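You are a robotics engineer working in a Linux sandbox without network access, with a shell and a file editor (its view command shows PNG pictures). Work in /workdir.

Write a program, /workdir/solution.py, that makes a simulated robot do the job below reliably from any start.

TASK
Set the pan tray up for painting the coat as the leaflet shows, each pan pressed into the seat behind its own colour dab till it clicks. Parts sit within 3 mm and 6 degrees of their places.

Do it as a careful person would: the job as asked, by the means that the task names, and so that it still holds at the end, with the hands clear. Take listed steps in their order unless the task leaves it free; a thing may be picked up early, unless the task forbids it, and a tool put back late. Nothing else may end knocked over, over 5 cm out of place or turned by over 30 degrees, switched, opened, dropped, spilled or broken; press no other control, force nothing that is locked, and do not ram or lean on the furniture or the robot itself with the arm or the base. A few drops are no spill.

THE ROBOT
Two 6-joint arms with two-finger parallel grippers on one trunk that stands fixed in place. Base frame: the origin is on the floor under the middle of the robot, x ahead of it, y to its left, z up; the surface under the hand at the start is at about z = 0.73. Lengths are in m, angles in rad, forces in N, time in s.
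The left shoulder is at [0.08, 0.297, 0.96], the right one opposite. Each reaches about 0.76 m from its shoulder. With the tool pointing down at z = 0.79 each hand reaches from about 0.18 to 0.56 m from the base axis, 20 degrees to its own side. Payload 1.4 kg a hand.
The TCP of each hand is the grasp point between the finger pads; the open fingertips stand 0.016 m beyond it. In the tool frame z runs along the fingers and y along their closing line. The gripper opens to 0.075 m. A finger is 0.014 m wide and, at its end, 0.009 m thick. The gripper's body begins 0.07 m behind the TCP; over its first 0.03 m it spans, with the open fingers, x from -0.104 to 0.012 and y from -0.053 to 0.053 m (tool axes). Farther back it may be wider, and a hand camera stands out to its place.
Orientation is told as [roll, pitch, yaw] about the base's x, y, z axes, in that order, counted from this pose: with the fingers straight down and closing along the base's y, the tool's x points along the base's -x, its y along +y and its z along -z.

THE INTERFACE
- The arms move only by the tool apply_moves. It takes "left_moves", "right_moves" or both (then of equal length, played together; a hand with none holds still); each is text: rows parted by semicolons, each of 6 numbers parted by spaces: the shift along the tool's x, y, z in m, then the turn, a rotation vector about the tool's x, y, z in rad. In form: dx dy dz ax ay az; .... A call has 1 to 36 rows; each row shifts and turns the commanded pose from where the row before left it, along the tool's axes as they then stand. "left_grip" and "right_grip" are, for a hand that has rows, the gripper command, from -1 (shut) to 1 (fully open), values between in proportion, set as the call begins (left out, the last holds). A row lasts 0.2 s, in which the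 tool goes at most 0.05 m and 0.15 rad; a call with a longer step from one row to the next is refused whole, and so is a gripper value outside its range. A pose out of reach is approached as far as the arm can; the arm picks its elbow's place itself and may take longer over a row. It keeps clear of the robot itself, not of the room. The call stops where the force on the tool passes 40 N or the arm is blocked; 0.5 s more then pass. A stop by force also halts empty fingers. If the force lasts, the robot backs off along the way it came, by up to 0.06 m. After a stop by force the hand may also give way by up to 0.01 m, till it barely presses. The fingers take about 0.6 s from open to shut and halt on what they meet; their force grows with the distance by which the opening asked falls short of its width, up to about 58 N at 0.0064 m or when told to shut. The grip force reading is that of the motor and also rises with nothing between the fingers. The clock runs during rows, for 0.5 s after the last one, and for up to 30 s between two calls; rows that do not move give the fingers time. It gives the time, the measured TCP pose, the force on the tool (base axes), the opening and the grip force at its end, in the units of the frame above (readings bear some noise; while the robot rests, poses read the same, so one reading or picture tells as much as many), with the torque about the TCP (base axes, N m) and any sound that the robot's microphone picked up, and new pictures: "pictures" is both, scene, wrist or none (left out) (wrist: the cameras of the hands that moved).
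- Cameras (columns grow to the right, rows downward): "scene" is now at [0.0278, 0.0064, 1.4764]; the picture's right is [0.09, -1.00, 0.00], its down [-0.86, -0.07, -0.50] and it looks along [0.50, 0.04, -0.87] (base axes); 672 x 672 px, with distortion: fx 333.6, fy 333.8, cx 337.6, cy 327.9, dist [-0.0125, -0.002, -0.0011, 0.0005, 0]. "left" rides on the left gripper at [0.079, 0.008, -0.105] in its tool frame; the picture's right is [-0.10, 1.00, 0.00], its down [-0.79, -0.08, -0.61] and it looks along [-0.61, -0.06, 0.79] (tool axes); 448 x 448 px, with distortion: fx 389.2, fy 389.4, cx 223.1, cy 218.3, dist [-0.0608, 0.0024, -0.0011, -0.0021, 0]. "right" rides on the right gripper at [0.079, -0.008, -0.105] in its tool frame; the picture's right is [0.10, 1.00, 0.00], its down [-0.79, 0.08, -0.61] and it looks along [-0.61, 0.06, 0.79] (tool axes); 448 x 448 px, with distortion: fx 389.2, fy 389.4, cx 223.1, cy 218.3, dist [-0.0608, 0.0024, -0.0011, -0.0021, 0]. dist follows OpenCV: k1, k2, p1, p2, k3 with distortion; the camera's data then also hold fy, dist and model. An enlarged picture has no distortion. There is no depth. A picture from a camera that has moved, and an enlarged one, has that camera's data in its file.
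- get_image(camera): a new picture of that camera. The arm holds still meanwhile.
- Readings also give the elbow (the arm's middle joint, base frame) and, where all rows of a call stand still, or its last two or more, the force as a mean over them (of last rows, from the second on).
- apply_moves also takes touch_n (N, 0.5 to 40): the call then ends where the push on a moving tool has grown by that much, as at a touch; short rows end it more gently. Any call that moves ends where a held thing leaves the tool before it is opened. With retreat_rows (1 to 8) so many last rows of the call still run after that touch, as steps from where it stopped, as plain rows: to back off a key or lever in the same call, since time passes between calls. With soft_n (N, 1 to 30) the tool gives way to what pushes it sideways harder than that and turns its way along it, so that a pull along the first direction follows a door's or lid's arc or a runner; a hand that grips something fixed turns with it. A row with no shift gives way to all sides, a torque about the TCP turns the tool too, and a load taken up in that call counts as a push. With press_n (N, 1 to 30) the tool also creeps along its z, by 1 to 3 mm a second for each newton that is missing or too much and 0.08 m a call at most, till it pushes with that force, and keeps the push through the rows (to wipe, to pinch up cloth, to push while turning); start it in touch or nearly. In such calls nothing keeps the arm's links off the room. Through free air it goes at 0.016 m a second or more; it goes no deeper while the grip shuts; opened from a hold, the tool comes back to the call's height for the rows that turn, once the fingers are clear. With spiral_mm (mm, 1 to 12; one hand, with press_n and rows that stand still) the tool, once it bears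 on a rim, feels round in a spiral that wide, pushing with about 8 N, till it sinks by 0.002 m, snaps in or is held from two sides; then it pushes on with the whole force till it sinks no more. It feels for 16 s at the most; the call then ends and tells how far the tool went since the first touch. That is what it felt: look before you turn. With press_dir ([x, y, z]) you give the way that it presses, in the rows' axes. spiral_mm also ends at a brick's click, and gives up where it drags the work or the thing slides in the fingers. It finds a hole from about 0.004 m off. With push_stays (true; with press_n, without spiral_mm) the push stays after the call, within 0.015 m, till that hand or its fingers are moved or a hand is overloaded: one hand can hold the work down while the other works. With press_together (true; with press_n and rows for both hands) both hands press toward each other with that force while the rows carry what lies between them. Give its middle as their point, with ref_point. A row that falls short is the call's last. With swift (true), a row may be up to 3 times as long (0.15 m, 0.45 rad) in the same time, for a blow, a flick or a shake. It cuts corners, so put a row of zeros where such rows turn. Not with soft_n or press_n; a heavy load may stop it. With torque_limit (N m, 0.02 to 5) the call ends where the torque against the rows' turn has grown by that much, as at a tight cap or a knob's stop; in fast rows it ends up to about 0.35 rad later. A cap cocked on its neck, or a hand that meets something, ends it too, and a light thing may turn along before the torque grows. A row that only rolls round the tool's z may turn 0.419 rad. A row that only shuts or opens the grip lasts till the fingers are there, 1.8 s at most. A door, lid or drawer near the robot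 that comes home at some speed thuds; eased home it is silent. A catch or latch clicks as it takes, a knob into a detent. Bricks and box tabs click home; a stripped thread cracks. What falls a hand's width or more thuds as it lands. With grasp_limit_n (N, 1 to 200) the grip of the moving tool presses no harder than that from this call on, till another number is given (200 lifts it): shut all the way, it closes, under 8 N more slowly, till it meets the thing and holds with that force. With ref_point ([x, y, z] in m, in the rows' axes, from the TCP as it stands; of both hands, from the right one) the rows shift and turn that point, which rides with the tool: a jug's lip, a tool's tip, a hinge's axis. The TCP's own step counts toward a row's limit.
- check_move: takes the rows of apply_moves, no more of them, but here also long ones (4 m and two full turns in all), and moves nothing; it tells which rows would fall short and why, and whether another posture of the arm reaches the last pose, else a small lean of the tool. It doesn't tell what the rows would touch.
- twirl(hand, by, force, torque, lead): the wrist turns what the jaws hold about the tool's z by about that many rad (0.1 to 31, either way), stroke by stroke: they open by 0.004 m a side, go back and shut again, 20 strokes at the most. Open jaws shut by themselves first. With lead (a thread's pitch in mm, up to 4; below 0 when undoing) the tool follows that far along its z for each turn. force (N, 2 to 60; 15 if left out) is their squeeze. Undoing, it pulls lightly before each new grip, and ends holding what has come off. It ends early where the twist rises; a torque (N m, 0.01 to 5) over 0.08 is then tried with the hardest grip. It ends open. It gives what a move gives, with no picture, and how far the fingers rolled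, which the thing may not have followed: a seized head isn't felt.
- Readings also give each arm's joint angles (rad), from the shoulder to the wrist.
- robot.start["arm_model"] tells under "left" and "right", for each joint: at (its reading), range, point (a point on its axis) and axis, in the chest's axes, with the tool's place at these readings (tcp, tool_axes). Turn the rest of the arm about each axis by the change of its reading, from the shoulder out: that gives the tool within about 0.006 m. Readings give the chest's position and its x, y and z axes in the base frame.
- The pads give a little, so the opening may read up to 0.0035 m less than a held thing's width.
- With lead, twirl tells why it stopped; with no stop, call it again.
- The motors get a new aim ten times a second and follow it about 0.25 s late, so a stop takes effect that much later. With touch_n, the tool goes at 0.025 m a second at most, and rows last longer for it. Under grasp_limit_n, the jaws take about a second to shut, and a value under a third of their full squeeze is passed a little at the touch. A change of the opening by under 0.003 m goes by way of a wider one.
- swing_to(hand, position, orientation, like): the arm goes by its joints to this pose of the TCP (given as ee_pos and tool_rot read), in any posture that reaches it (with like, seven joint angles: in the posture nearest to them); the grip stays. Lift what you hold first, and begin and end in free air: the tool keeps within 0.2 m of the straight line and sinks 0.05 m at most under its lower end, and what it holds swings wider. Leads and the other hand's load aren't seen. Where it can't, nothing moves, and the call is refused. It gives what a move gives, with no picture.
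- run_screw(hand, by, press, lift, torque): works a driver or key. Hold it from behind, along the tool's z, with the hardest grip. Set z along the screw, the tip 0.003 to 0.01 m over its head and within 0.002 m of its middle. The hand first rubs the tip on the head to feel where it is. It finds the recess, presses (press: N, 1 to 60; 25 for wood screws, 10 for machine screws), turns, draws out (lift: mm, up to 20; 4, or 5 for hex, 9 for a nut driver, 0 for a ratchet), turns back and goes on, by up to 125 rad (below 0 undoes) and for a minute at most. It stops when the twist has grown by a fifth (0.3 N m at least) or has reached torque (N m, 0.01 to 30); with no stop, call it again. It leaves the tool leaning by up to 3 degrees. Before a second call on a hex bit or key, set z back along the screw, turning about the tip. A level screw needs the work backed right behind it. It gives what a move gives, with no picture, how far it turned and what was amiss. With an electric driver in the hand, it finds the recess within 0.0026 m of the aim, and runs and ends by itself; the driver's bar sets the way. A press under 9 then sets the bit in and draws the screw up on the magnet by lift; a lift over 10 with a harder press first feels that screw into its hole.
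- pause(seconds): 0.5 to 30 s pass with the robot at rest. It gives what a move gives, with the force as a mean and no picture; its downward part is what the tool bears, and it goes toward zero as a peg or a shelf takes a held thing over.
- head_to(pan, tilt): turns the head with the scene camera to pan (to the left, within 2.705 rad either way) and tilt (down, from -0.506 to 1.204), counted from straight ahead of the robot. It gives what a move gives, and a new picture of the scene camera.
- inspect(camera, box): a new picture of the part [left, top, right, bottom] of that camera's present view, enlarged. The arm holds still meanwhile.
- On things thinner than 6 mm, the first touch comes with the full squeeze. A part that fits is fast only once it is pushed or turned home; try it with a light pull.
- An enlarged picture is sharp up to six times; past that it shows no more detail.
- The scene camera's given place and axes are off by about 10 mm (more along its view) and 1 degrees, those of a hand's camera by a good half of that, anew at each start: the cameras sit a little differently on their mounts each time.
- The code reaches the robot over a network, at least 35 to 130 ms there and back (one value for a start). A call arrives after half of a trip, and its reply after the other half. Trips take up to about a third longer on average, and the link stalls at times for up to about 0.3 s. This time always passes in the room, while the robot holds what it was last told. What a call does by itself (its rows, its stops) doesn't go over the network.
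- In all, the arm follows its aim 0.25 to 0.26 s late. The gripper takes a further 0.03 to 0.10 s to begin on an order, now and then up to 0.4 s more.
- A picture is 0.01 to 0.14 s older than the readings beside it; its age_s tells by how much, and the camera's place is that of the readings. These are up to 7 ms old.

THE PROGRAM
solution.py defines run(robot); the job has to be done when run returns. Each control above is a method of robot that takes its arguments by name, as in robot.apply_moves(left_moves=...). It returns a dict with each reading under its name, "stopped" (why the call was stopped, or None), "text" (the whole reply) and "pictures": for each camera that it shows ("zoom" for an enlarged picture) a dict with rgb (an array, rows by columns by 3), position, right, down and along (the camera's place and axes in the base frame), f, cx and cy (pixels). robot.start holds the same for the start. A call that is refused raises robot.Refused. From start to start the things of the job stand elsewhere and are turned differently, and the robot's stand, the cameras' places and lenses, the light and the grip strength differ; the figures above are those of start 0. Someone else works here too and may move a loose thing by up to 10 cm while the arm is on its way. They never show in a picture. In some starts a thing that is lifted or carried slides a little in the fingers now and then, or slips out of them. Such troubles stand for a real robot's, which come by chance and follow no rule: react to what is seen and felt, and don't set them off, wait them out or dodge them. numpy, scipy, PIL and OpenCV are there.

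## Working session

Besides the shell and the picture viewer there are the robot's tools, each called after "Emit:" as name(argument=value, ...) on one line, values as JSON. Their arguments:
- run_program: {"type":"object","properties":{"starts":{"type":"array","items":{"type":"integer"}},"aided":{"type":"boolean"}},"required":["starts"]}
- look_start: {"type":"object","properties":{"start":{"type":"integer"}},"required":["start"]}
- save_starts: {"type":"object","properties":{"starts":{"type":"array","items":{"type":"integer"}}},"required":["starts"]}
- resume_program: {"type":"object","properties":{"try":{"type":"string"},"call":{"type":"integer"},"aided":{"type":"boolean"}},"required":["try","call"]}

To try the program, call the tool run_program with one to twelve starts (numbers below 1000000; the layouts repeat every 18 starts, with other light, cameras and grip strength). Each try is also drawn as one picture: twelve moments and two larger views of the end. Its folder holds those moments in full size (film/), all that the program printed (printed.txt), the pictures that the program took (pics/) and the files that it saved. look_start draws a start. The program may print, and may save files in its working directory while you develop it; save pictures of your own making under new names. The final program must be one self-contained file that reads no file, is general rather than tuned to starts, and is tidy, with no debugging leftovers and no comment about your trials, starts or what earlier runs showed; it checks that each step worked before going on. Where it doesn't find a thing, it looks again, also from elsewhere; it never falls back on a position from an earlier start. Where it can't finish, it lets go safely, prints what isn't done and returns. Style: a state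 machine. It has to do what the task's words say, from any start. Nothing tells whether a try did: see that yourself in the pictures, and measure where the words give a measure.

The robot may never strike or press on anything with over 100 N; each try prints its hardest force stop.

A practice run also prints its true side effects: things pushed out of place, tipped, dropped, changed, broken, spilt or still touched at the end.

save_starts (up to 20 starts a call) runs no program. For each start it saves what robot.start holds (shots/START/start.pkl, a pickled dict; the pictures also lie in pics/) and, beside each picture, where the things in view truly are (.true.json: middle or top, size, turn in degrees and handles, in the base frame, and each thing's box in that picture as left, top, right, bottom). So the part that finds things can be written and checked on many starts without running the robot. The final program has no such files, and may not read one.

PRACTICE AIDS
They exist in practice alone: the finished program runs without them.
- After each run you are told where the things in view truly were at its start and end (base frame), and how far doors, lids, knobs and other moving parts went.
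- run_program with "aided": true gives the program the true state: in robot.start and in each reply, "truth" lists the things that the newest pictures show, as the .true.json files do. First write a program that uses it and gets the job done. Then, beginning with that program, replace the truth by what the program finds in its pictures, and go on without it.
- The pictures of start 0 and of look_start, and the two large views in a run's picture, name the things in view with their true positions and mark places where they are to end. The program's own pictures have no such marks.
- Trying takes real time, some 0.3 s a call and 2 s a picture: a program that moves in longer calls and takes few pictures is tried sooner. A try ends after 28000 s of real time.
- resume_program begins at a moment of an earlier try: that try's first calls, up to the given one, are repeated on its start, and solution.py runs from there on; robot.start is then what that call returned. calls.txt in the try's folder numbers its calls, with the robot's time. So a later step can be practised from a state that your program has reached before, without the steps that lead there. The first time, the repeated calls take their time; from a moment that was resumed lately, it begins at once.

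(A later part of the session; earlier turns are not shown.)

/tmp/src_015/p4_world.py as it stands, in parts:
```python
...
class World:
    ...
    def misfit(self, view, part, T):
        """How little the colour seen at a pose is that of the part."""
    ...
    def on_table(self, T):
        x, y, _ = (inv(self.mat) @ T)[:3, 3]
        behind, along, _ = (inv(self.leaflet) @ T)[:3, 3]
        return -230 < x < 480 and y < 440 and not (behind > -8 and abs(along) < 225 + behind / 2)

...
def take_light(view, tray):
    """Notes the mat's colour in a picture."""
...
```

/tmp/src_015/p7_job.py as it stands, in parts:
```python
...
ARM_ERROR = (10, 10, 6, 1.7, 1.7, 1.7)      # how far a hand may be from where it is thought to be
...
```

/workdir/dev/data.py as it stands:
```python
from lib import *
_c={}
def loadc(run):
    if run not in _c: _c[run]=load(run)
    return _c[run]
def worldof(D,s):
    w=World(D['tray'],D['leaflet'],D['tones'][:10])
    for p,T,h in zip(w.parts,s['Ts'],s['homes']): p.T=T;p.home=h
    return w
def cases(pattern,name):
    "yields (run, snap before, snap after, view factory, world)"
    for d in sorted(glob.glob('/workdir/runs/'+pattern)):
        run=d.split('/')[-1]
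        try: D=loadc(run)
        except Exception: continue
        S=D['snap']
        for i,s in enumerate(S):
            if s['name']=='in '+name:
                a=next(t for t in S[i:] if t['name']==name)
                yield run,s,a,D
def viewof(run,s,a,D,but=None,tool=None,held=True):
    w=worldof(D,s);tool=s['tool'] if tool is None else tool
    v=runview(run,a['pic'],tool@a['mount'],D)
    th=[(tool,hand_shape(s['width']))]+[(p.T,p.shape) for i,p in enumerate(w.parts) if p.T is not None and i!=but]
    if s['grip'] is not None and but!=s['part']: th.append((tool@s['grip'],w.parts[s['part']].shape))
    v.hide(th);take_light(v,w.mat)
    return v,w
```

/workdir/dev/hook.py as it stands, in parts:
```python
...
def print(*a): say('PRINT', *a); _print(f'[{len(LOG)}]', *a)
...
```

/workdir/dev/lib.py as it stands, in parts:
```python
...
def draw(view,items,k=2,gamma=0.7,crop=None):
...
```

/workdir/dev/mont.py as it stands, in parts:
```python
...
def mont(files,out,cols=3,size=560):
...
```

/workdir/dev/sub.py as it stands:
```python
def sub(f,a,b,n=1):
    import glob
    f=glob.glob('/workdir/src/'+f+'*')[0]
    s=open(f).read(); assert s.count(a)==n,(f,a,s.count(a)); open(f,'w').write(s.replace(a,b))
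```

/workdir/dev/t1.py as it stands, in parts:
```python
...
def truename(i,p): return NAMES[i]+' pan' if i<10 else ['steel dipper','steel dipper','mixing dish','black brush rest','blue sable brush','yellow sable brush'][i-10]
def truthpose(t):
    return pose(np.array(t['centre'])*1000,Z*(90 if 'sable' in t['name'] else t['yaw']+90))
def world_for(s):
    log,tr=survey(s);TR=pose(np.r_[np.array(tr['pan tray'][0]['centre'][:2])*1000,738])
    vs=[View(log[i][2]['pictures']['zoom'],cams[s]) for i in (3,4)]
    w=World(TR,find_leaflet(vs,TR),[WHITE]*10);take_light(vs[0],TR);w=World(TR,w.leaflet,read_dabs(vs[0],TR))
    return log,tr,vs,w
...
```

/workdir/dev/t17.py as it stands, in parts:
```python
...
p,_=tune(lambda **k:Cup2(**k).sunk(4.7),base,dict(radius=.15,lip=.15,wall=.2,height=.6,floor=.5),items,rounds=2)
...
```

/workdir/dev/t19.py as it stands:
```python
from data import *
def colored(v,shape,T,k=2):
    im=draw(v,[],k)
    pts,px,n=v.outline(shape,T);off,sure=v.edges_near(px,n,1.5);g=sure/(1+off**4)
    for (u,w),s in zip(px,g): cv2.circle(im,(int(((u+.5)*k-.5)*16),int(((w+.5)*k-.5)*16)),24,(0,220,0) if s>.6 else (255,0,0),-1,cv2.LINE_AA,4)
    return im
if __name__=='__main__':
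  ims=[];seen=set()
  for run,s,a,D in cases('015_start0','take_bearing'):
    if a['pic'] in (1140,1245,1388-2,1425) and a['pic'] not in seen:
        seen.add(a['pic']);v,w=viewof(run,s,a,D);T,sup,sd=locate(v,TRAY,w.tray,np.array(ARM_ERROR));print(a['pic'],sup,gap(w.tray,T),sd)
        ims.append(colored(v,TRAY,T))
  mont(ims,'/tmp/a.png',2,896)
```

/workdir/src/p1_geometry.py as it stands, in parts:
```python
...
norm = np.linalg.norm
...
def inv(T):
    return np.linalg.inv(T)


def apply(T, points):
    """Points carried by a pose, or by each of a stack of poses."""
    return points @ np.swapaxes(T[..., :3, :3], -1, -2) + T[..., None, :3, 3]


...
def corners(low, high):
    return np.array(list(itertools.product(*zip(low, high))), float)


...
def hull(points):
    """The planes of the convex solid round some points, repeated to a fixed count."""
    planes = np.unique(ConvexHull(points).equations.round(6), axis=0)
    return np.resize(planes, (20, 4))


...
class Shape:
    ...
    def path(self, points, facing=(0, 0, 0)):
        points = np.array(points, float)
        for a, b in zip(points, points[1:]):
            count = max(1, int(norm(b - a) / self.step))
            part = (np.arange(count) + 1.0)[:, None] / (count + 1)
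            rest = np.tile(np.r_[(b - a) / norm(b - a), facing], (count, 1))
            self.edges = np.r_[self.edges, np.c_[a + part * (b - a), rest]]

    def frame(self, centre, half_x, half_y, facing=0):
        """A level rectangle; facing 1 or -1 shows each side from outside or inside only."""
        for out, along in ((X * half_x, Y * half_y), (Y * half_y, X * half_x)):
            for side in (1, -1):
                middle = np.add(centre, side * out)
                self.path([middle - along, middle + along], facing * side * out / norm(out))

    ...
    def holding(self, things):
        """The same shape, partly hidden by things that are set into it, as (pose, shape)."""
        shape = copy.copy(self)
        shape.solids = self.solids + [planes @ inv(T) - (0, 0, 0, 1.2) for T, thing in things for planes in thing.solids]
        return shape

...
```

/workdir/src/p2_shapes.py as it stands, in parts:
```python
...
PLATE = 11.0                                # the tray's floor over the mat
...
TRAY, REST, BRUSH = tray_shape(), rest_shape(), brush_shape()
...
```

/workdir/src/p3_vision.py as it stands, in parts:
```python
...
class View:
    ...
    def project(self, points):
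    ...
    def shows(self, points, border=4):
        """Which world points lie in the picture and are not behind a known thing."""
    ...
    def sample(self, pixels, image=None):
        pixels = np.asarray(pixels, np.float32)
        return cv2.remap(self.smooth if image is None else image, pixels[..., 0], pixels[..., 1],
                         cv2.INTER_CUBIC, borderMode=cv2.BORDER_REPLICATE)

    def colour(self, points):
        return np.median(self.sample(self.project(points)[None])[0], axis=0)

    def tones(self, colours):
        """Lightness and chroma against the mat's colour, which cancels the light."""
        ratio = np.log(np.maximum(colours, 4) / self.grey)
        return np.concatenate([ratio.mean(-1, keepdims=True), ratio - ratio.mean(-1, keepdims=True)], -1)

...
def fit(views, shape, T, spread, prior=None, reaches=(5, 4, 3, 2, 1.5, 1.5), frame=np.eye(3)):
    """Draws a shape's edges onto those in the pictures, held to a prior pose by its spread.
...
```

View /tmp/a.png

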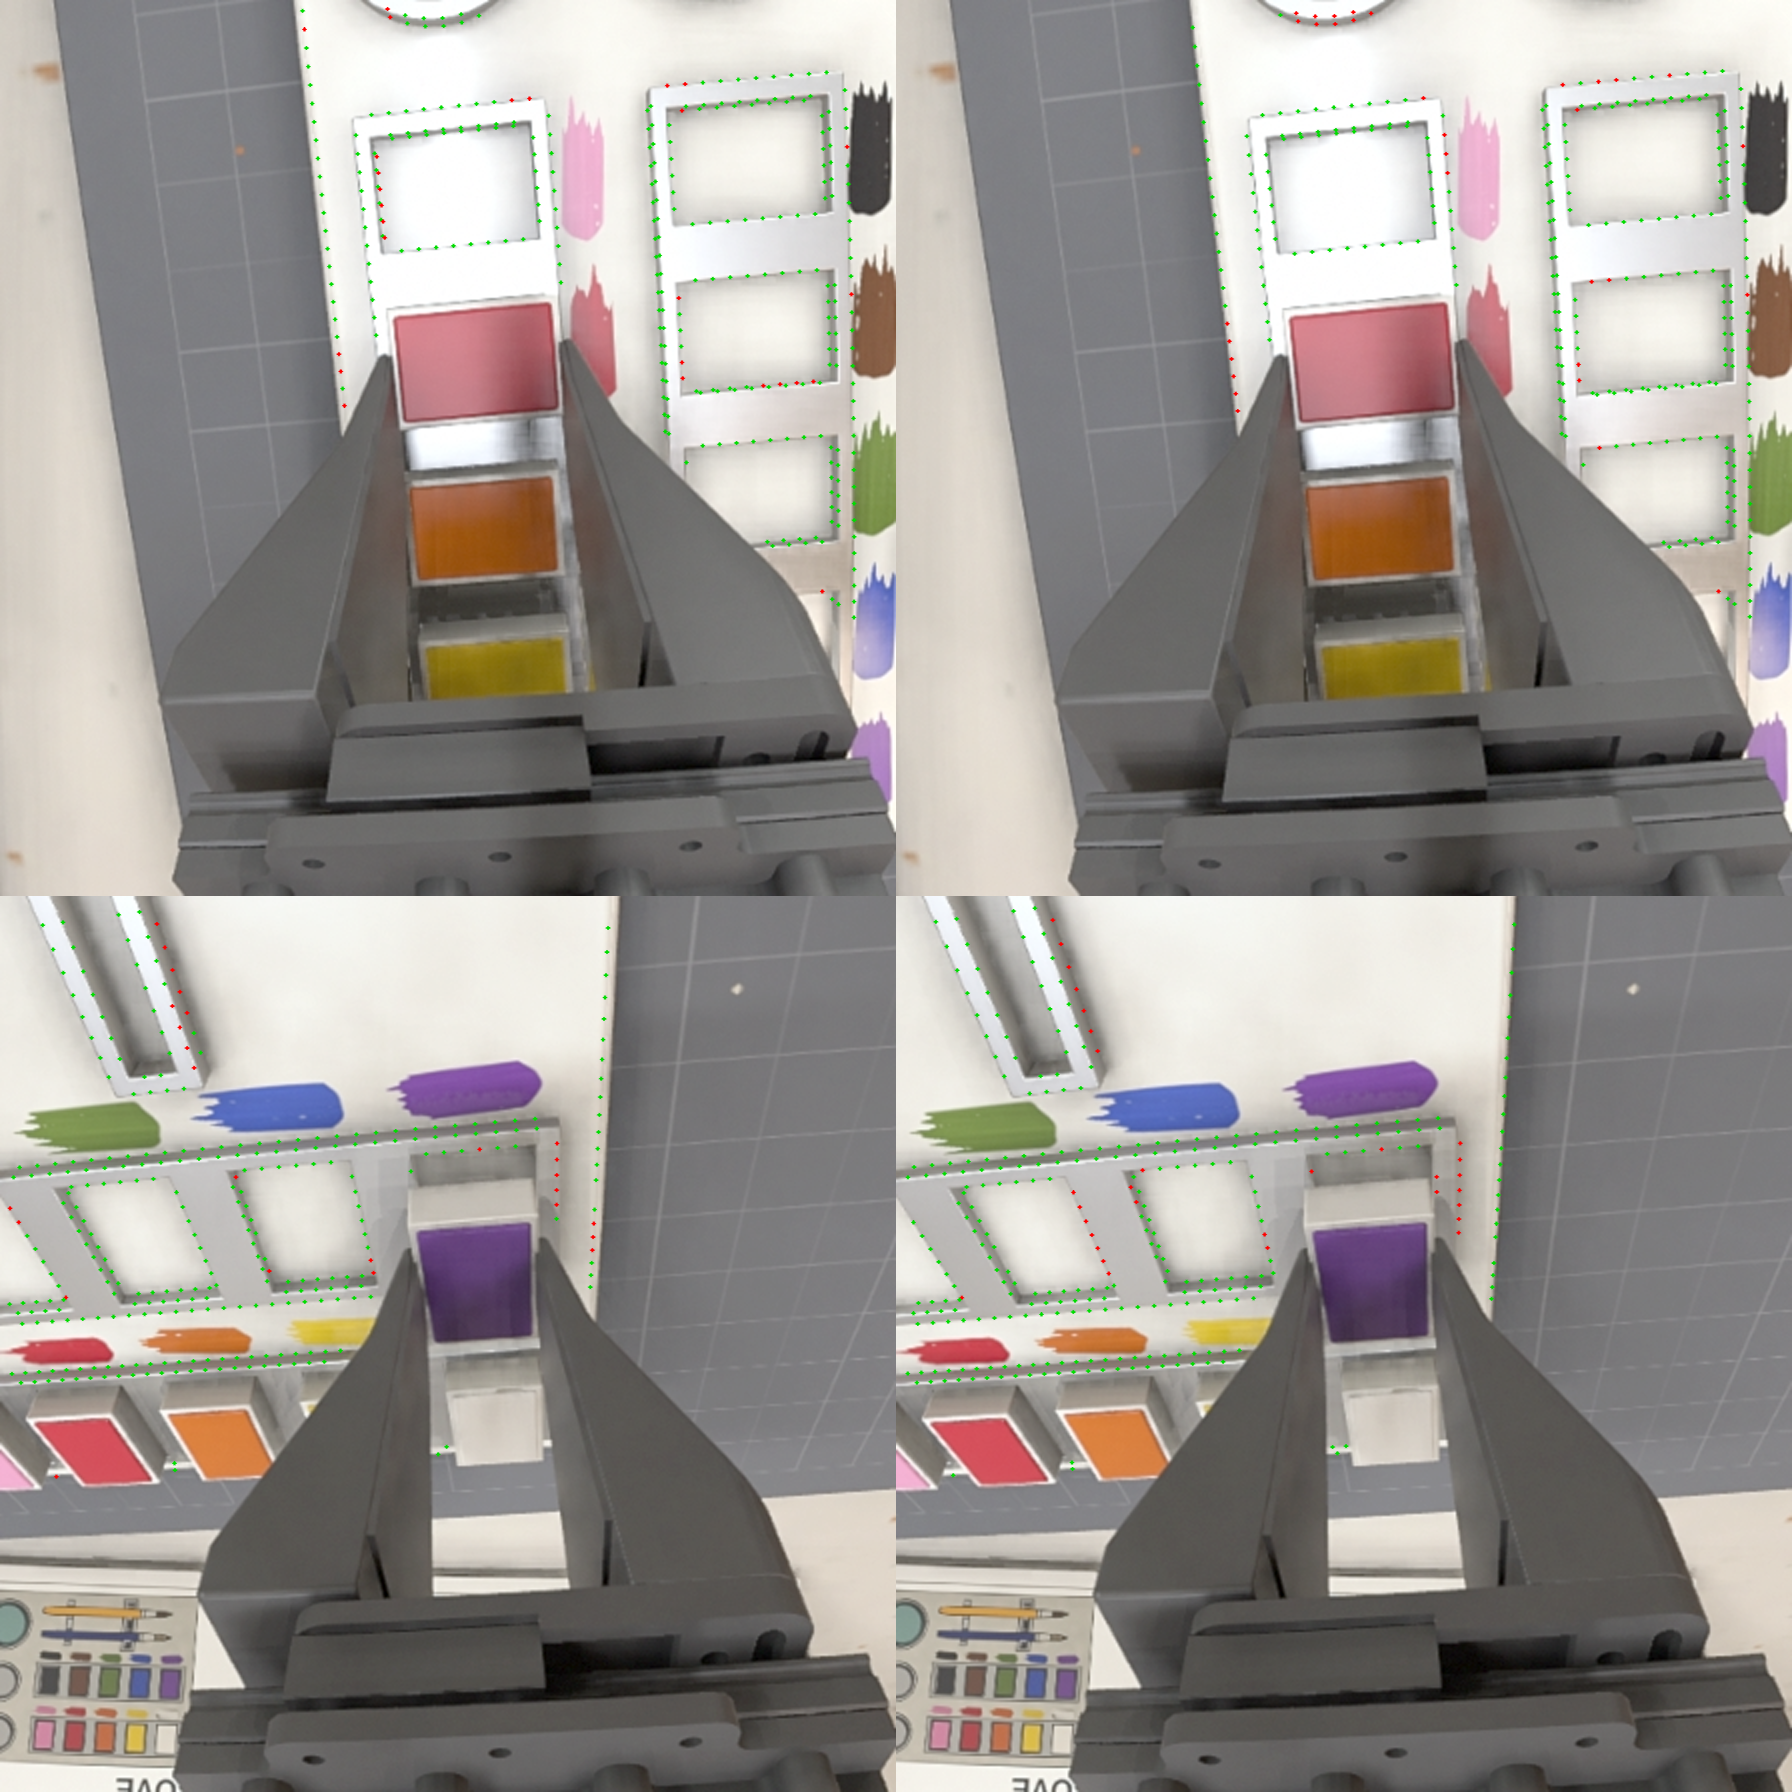

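```bash
cd /workdir/dev; cat > t22.py <<'E'
from t19 import *
import matplotlib; matplotlib.use('Agg'); import matplotlib.pyplot as plt
IN=copy.copy(TRAY);e=TRAY.edges;IN.edges=e[(abs(e[:,0])<98)&(abs(e[:,1])<133)]
seen=set();n=0;data={k:[] for k in range(4)}
for run,s,a,D in cases('015*','take_bearing'):
    if (run,a['pic']) in seen: continue
    seen.add((run,a['pic']));n+=1
    if n%2: continue
    v,w=viewof(run,a,a,D);S=IN.holding([(p.seat,p.shape) for p in w.parts if p.home])
    T,sup,sd=fit([v],S,w.tray,np.array(ARM_ERROR)*.5)
    if sup<.84 or sd[:3].max()>.3: continue
    eye=(inv(T)@v.camera)[:3,3]
    for k,(o,h,hl) in enumerate(((X,100,135),(-X,100,135),(Y,135,100),(-Y,135,100))):
        al=np.cross(Z,o)
        if eye@o>h: continue
        for t in np.arange(-hl+15,hl-14,15):
            P=o*(h+np.arange(-5,3,.1))[:,None]+al*t+Z*11
            W=apply(T,P)
            if not v.shows(W[::10],8).all() or norm(P[50]-eye)>190: continue
            prof=np.mean([v.sample(v.project(apply(T,P+al*d))[None])[0].mean(1) for d in (-2,-1,0,1,2)],0)
            g=prof[:-4]-prof[4:];i=g.argmax()
            if g[i]<12: continue
            x=h-5+.1*(i+2);ang=np.arctan2(eye[2]-11,x-eye@o)
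            data[k].append((np.degrees(ang),(x-h)*np.sin(ang)))
fig,ax=plt.subplots(2,2,figsize=(12,9))
for k in data:
    d=np.array(data[k]).reshape(-1,2);A=ax.flat[k];A.plot(*d.T,'.');A.set_title(['+x','-x','+y','-y'][k]);A.grid()
    a=np.radians(np.arange(10,90))
    for r in (1,2,3): A.plot(np.degrees(a),r-r*np.sin(a)-r*np.cos(a))
plt.savefig('/tmp/a.png')
E
OMP_NUM_THREADS=1 python3 t22.py
```

```text
Traceback (most recent call last):
  File "/workdir/dev/t22.py", line 2, in <module>
    import matplotlib; matplotlib.use('Agg'); import matplotlib.pyplot as plt
    ^^^^^^^^^^^^^^^^^
ModuleNotFoundError: No module named 'matplotlib'
```

View /tmp/a.png

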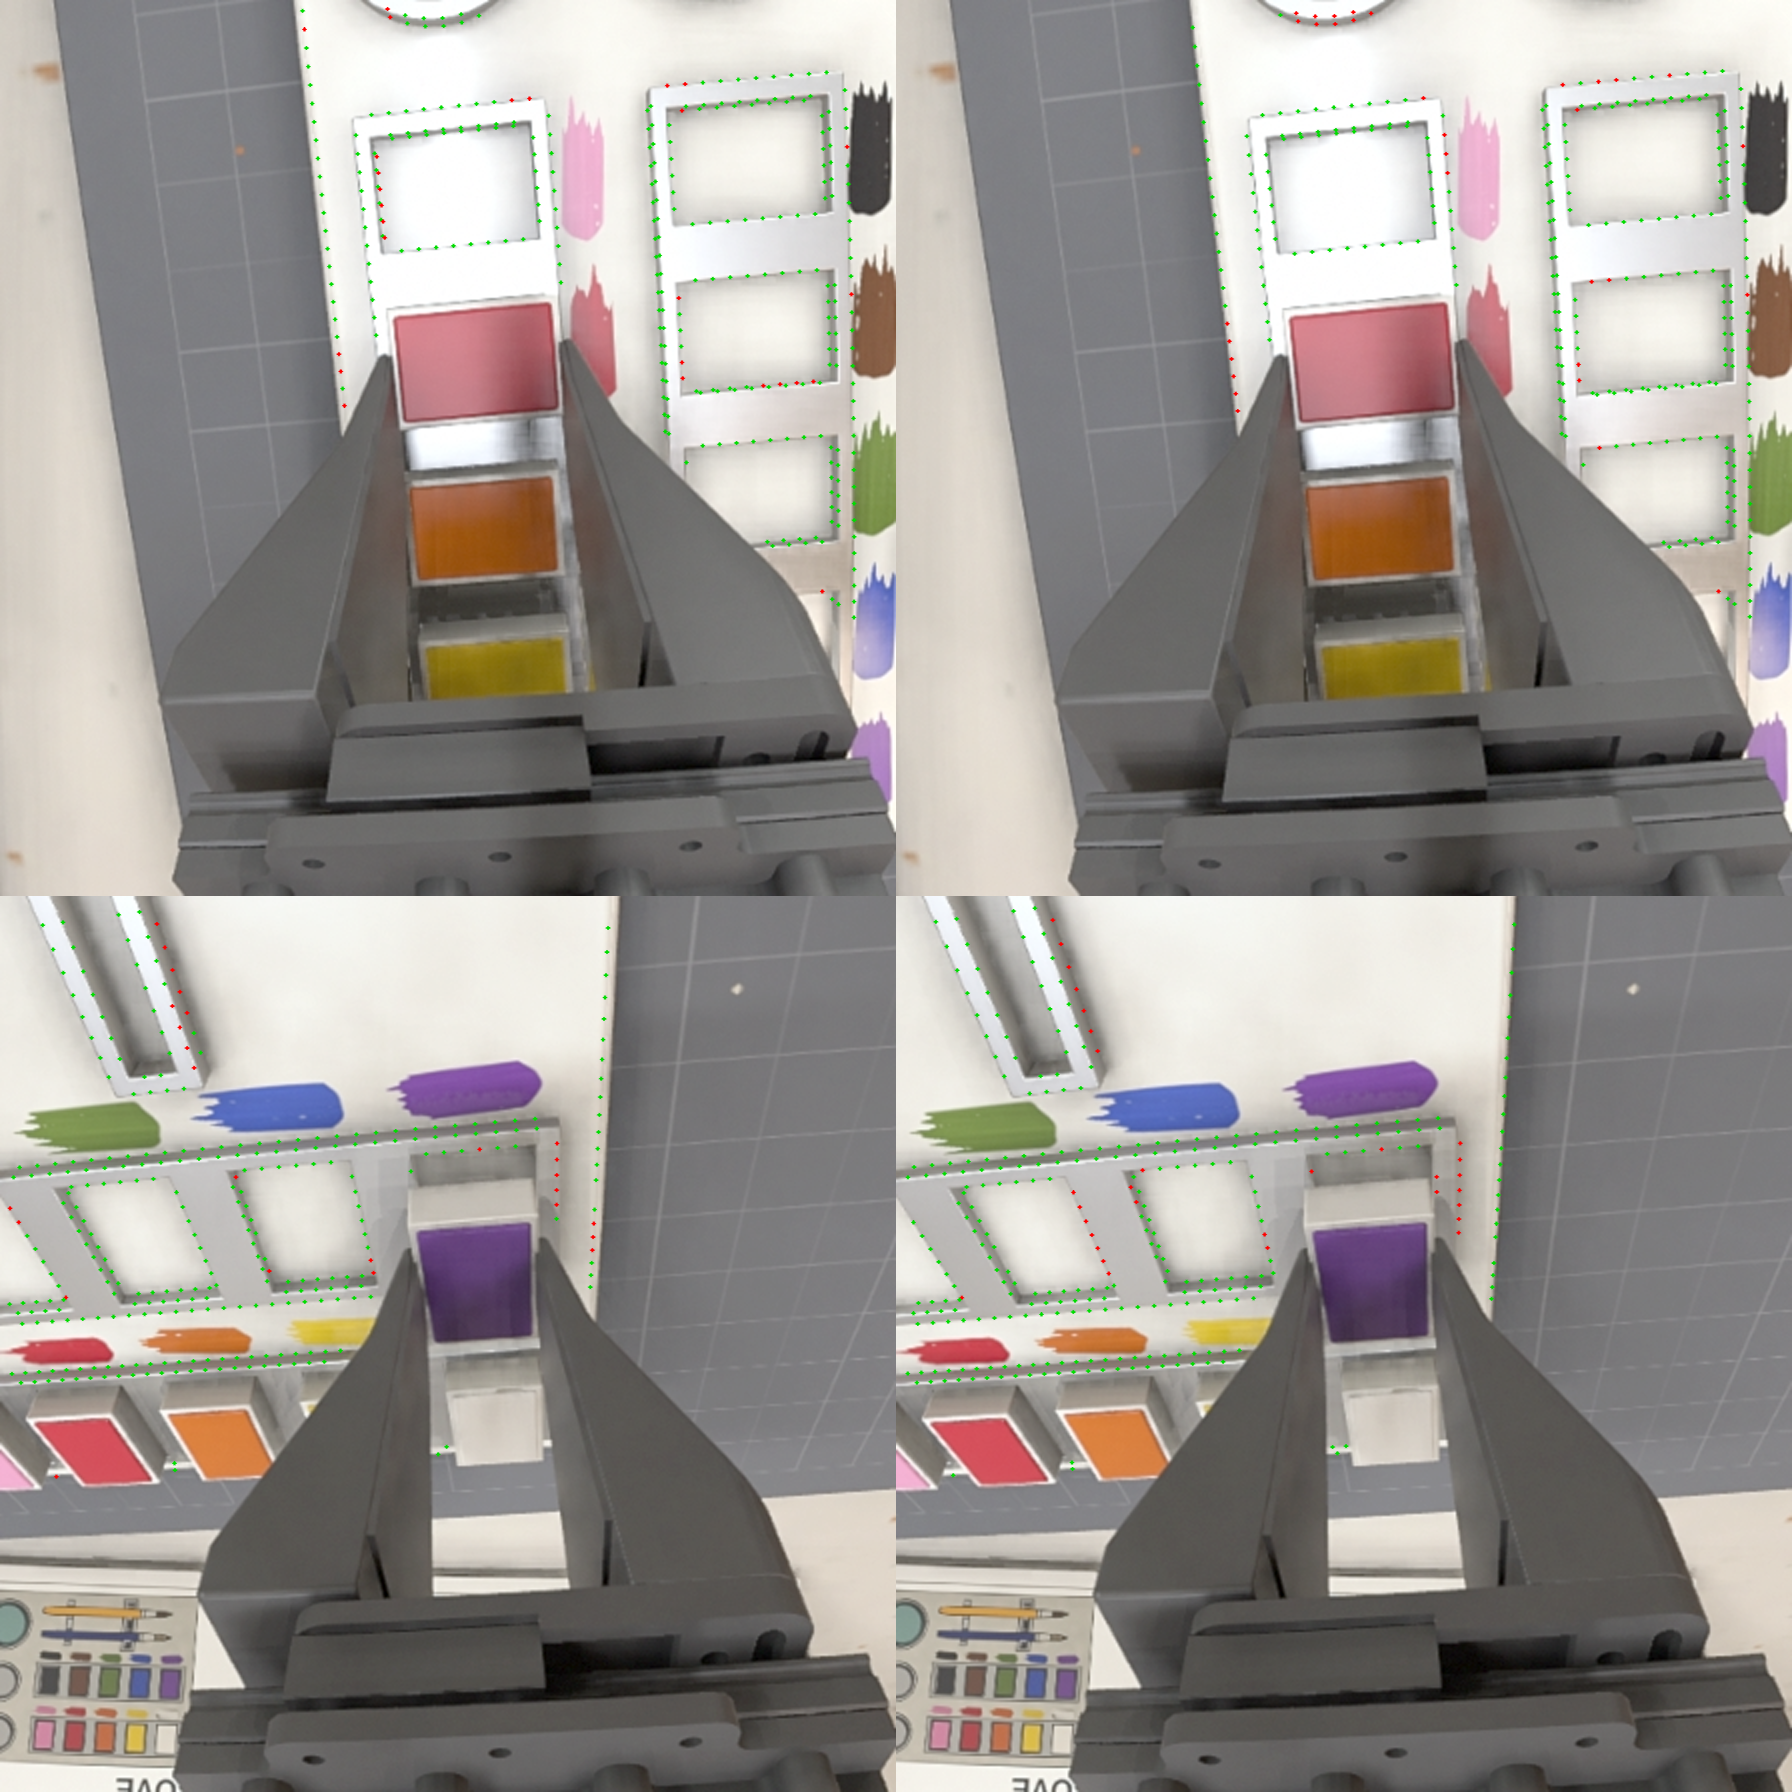

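```bash
cd /workdir/dev; python3 - <<'E'
s=open('t22.py').read()
s=s.replace("import matplotlib; matplotlib.use('Agg'); import matplotlib.pyplot as plt\n","")
s=s[:s.index('fig,ax')]+'''
for k in data:
    d=np.array(data[k]).reshape(-1,2);print(['+x','-x','+y','-y'][k],end=' ')
    for a in range(10,90,10):
        m=(d[:,0]>a)&(d[:,0]<a+10)
        if m.sum()>2: print(f'| {a+5}: {np.median(d[m,1]):.2f}±{np.std(d[m,1]):.2f}({m.sum()})',end='')
    print()
a=np.radians(np.arange(15,90,10))
for r in (1,2,3): print(r,r-r*np.sin(a)-r*np.cos(a))
'''
open('t22.py','w').write(s)
E
OMP_NUM_THREADS=1 python3 t22.py
```

```text
+x | 25: -1.15±0.34(9)| 35: -1.27±0.06(22)| 75: -0.59±0.19(162)| 85: -0.40±0.16(28)
-x | 65: -0.56±0.74(11)| 75: -0.58±0.20(10)| 85: -0.15±0.07(6)
+y | 55: -2.12±0.37(3)| 65: -1.14±0.11(9)| 75: -0.78±0.41(19)| 85: -0.74±0.15(6)
-y 
1 [-0.22 -0.33 -0.39 -0.41 -0.39 -0.33 -0.22 -0.08]
2 [-0.45 -0.66 -0.79 -0.83 -0.79 -0.66 -0.45 -0.17]
3 [-0.67 -0.99 -1.18 -1.24 -1.18 -0.99 -0.67 -0.25]
```

```bash
cd /workdir/dev; python3 - <<'E'
from sub import sub
sub('p1','''        self.lathe = np.zeros((0, 3))       # station on the axis, radius, slope
''','''        self.rounding = np.zeros(0)         # the radius of each edge, which is given by its core
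        self.lathe = np.zeros((0, 3))       # station on the axis, radius, slope
''') if False else None
sub('p1',"self.edges = np.zeros((0, 9))       # point, tangent, side from which alone it shows","self.edges = np.zeros((0, 10))      # point, tangent, side from which alone it shows, rounding")
sub('p1',"def path(self, points, facing=(0, 0, 0)):","def path(self, points, facing=(0, 0, 0), rounding=0):")
sub('p1',"np.r_[(b - a) / norm(b - a), facing]","np.r_[(b - a) / norm(b - a), facing, rounding]")
sub('p1',"def frame(self, centre, half_x, half_y, facing=0):","def frame(self, centre, half_x, half_y, facing=0, rounding=0):")
sub('p1',"facing * side * out / norm(out))","facing * side * out / norm(out), rounding)")
sub('p1',"np.cross(Z, out), facing * out]]","np.cross(Z, out), facing * out, np.zeros(len(out))]]")
sub('p1','''        facing = (sight * edges[:, 6:]).sum(1) / norm(sight, axis=1)
        edges = edges[(facing > 0.1) | ~edges[:, 6:].any(1)]
''','''        facing = (sight * edges[:, 6:9]).sum(1) / norm(sight, axis=1)
        up = np.cross(edges[:, 3:6], sight)
        edges[:, :3] += up * (edges[:, 9] * np.sign(up[:, 2]) / (norm(up, axis=1) + 1e-9))[:, None]
        edges = edges[(facing > 0.1) | ~edges[:, 6:9].any(1)]
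''')
sub('p1',"        edges = self.edges\n        sight","        edges = self.edges.copy()\n        sight")
sub('p2','''    shape.frame((-0.5, 0, PLATE - 0.5), 99.1, 133.9, -1)
    shape.solids.append(hull(corners((-100, -135, 0), (100, 135, PLATE - 0.5))))
''','''    shape.frame((0, 0, PLATE - 3), 97, 132, -1, rounding=3)
''')
E
(OMP_NUM_THREADS=1 timeout 560 python3 t20.py '015_start[06]' > /tmp/o1 2>&1 &  OMP_NUM_THREADS=1 timeout 560 python3 t20.py '015_start[18]*' >/tmp/o2 2>&1; wait); cat /tmp/o1 /tmp/o2 | cut -c10- | grep '!' ; cat /tmp/o1 /tmp/o2 | awk '{print $8}' | sort | tr '\n' ' '
```

```text
0 513 part 5 lean 0 sup 0.90 n 221 | | 0.89 0.89 0.88!36 0.89 0.89 t0.8
0 1423 part 10 lean 48 sup 0.83 n 226 | | 0.83 0.83 0.61!46 0.83 0.83 t1.8
0 1437 part 10 lean 47 sup 0.69 n 138 | | 0.71!4 0.68 0.69 0.71!4 0.69!3 t2.7
0 1727 part 15 lean 1 sup 0.88 n 118 | | 0.76!7 0.87 0.88 0.89 0.88 t1.6
8 771 part 14 lean 1 sup 0.98 n 30 | | 0.89!10 0.97!5 0.85!8 0.97!2 0.81!7 t1.6
8 820 part 15 lean 0 sup 0.89 n 164 | | 0.89 0.74!5 0.89 0.89 0.89 t1.6
0.69 0.82 0.83 0.83 0.84 0.84 0.84 0.85 0.85 0.85 0.85 0.85 0.85 0.86 0.86 0.87 0.87 0.87 0.87 0.88 0.88 0.88 0.88 0.88 0.88 0.88 0.88 0.88 0.88 0.89 0.89 0.89 0.89 0.89 0.89 0.90 0.90 0.90 0.90 0.90 0.90 0.90 0.91 0.92 0.92 0.92 0.93 0.93 0.93 0.93 0.93 0.94 0.94 0.95 0.95 0.96 0.97 0.98 
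```

```bash
cd /workdir/dev; (OMP_NUM_THREADS=1 timeout 570 python3 t1.py 0 1 2 3 4 5 6 7 8 > /tmp/o1 2>&1 &  OMP_NUM_THREADS=1 timeout 570 python3 t1.py 9 10 11 12 13 14 15 16 17 >/tmp/o2 2>&1; wait); cat /tmp/o1 /tmp/o2
```

```text
0 t 1.4 15.9 tray [  6.   2. -14.   0.  -0.   1.] leaf [221.   3.  -8.] [ 0. 26.  8.] max 2.5
1 t 1.4 14.7 tray [-2. 20.  1.  1. -0.  0.] leaf [221.  -7.  -8.] [ 0. 25. -3.] max 1.7
2 t 1.2 14.3 tray [16.  5.  1.  0. -1.  0.] leaf [211. -16.  -8.] [ 0. 26.  1.] max 1.3
3 t 1.2 11.9 tray [-12.  -8. -11.  -0.  -0.   1.] leaf [212. -45.  -8.] [ 0. 26.  0.] max 1.5
4 t 1.0 12.0 tray [ 6.  3. 19. -0. -1. -0.] leaf [223. -55.  -8.] [-0. 26. -5.]
    back dipper [-5.6  4.7  7.9  0.1  0.   0. ] tilt 0 true 0 max 10.8
5 t 1.1 12.5 tray [ 14. -23.   3.  -1.  -1.  -1.] leaf [223. -37.  -8.] [ 1. 31.  5.]
    front dipper [ -1.1  -1.4  -0.2  -2.6 -21.    0. ] tilt 21 true 27 max 1.8
6 t 1.1 13.0 tray [-6.  0. 12.  0. -1.  1.] leaf [212.  29.  -8.] [-0. 25. -9.] max 1.4
7 t 1.2 18.2 tray [-12.   0.  -5.   0.   0.  -0.] leaf [210. -46.  -8.] [ 0. 26.  8.]
    brush rest [ 0.9 -3.1 -4.   2.1  2.2 -6.5] tilt 3 true 11 max 5.1
8 t 1.5 22.7 tray [-2.  3. -3. -0. -0. -0.] leaf [222.  48.  -8.] [ 0. 26. 10.] max 2.1
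9 t 1.5 15.0 tray [-5. 25. 11.  1. -0. -0.] leaf [212.  81.  -8.] [ 0. 26. -4.]
    back dipper [-0.5 -0.5  0.2 22.5  0.2  0. ] tilt 22 true 27 max 1.6
10 t 1.2 17.4 tray [-8.  2.  1.  1.  0. -0.] leaf [223. -54.  -8.] [-0. 26. -1.]
    mixing dish [-2.9  2.5  2.9  0.   0.1 -0. ] tilt 0 true 12 max 4.8
11 t 1.3 12.7 tray [-8.  3. -5.  0. -1. -0.] leaf [216.  -2.  -8.] [ 0. 26. -1.]
    back dipper [-2.7 -0.2 -2.7  0.6 -2.  -0. ] tilt 2 true 17
    front dipper [-1.9 -1.  -2.6 -0.3 -0.6 -0. ] tilt 1 true 16 max 3.9
12 t 1.2 11.9 tray [-10.  -3.  -1.  -0.   1.  -0.] leaf [221.  68.  -8.] [ -0.  26. -10.]
    mixing dish [-2.8  1.2  0.5 11.5  0.9 -0. ] tilt 12 true 13 max 3.1
13 t 1.0 11.6 tray [-18.  12.   7.   0.   0.  -0.] leaf [229. -16.  -8.] [ 0. 26. 10.]
    brush rest [23.9 80.6  9.  -0.1  0.1 79.8] tilt 0 true 11 max 84.6
14 t 1.1 13.7 tray [-25.  56.  12.   0.   2.  -1.] leaf [197.  -5.  -8.] [-0. 26. -5.] max 1.5
15 t 1.0 10.7 tray [-7. 11. 11.  0. -0.  0.] leaf [213.  31.  -8.] [ 0. 25. -4.]
    MISSING back dipper
    MISSING front dipper
    MISSING brush rest max 1.6
16 t 1.2 17.9 tray [-10.  -7.  -3.   0.  -0.  -0.] leaf [215. -80.  -8.] [ 0. 26.  6.] max 1.9
17 t 1.6 23.7 tray [ 2.  7. -1.  0. -0.  0.] leaf [226.  45.  -8.] [ -0.  26. -12.]
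    blue brush [ -0.7 -17.9  -0.   25.3   0.  178.1] tilt 0 true 0 max 17.9
```

```bash
cd /workdir/dev; cat > t23.py <<'E'
from t1 import *
ims=[]
for s,i,k in ((15,10,0),(15,10,1),(15,13,0),(13,13,0),(4,10,0),(4,10,1),(11,10,0),(11,10,1),(7,13,0),(10,12,0),(17,14,0),(2,13,0)):
    log,tr,vs,w=world_for(s);p=w.parts[i];t=tr[truename(i,p)][k];T=truthpose(t)
    v=max(vs,key=lambda v:min(v.project(T[:3,3]).min(),(v.size-v.project(T[:3,3])).min()))
    take_light(v,w.mat)
    print(s,p.name,T[:3,3],(inv(w.mat)@T)[:3,3],t['tilt'],v.project(T[:3,3]),v.size,w.on_table(T),v.tones(v.colour(apply(T,p.shape.skin))),w.misfit(v,p,T))
    ims.append(draw(v,[],k=4,crop=(*v.project(T[:3,3]),55 if i!=14 else 90)))
mont(ims,'/tmp/a.png',4,440)
E
OMP_NUM_THREADS=1 python3 t23.py
```

```text
15 back dipper [ 722. -326.  750.] [ 172. -356.   12.] 18 [362.19 115.18] [672 672] True [ 0.09  0.07  0.02 -0.09] 0.9097549206860077
15 back dipper [ 546. -403.  745.] [  -4. -433.    7.] 0 [469.64 252.74] [672 672] True [-0.04  0.09  0.01 -0.1 ] 0.9547242815826773
15 brush rest [397. -95. 750.] [-153. -125.   12.] 0 [163.18 386.99] [672 672] True [-0.2  -0.01  0.    0.01] 1.4634878553065018
13 brush rest [ 390. -290.  747.] [ -10. -370.    9.] 11 [338.11 400.94] [672 672] True [-0.63  0.05  0.   -0.05] 0.5519758402738872
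4 back dipper [ 593. -391.  745.] [  43. -371.    7.] 0 [407.99 218.03] [672 672] True [-0.37  0.06  0.01 -0.06] 0.4308833976416377
4 back dipper [ 691. -317.  753.] [ 141. -297.   15.] 0 [331.16 149.52] [672 672] True [-0.56  0.02 -0.   -0.02] 0.8634451654167238
11 back dipper [355. -67. 749.] [-195.  -97.   11.] 16 [138.07 437.19] [672 672] True [-0.23  0.06  0.01 -0.07] 0.37878462362708365
11 back dipper [ 356. -260.  749.] [-194. -290.   11.] 17 [352.3  438.43] [672 672] True [-0.18  0.01  0.01 -0.01] 0.6965887411884777
7 brush rest [ 294. -340.  746.] [-106. -370.    8.] 11 [453.33 505.05] [672 672] True [-0.92  0.06  0.01 -0.07] 0.8173270891922746
10 mixing dish [ 304. -248.  744.] [-196. -228.    6.] 12 [328.06 480.01] [672 672] True [-0.04 -0.15  0.11  0.04] 0.298897980349815
17 blue brush [ 326. -272.  751.] [-124. -252.   13.] 90 [367.61 453.26] [672 672] True [-0.13 -0.28 -0.14  0.42] 0.36917793231292373
2 brush rest [ 727. -168.  742.] [ 227. -298.    4.] 0 [204.78 129.23] [672 672] True [-0.6   0.02  0.   -0.02] 0.43353318068284097
```

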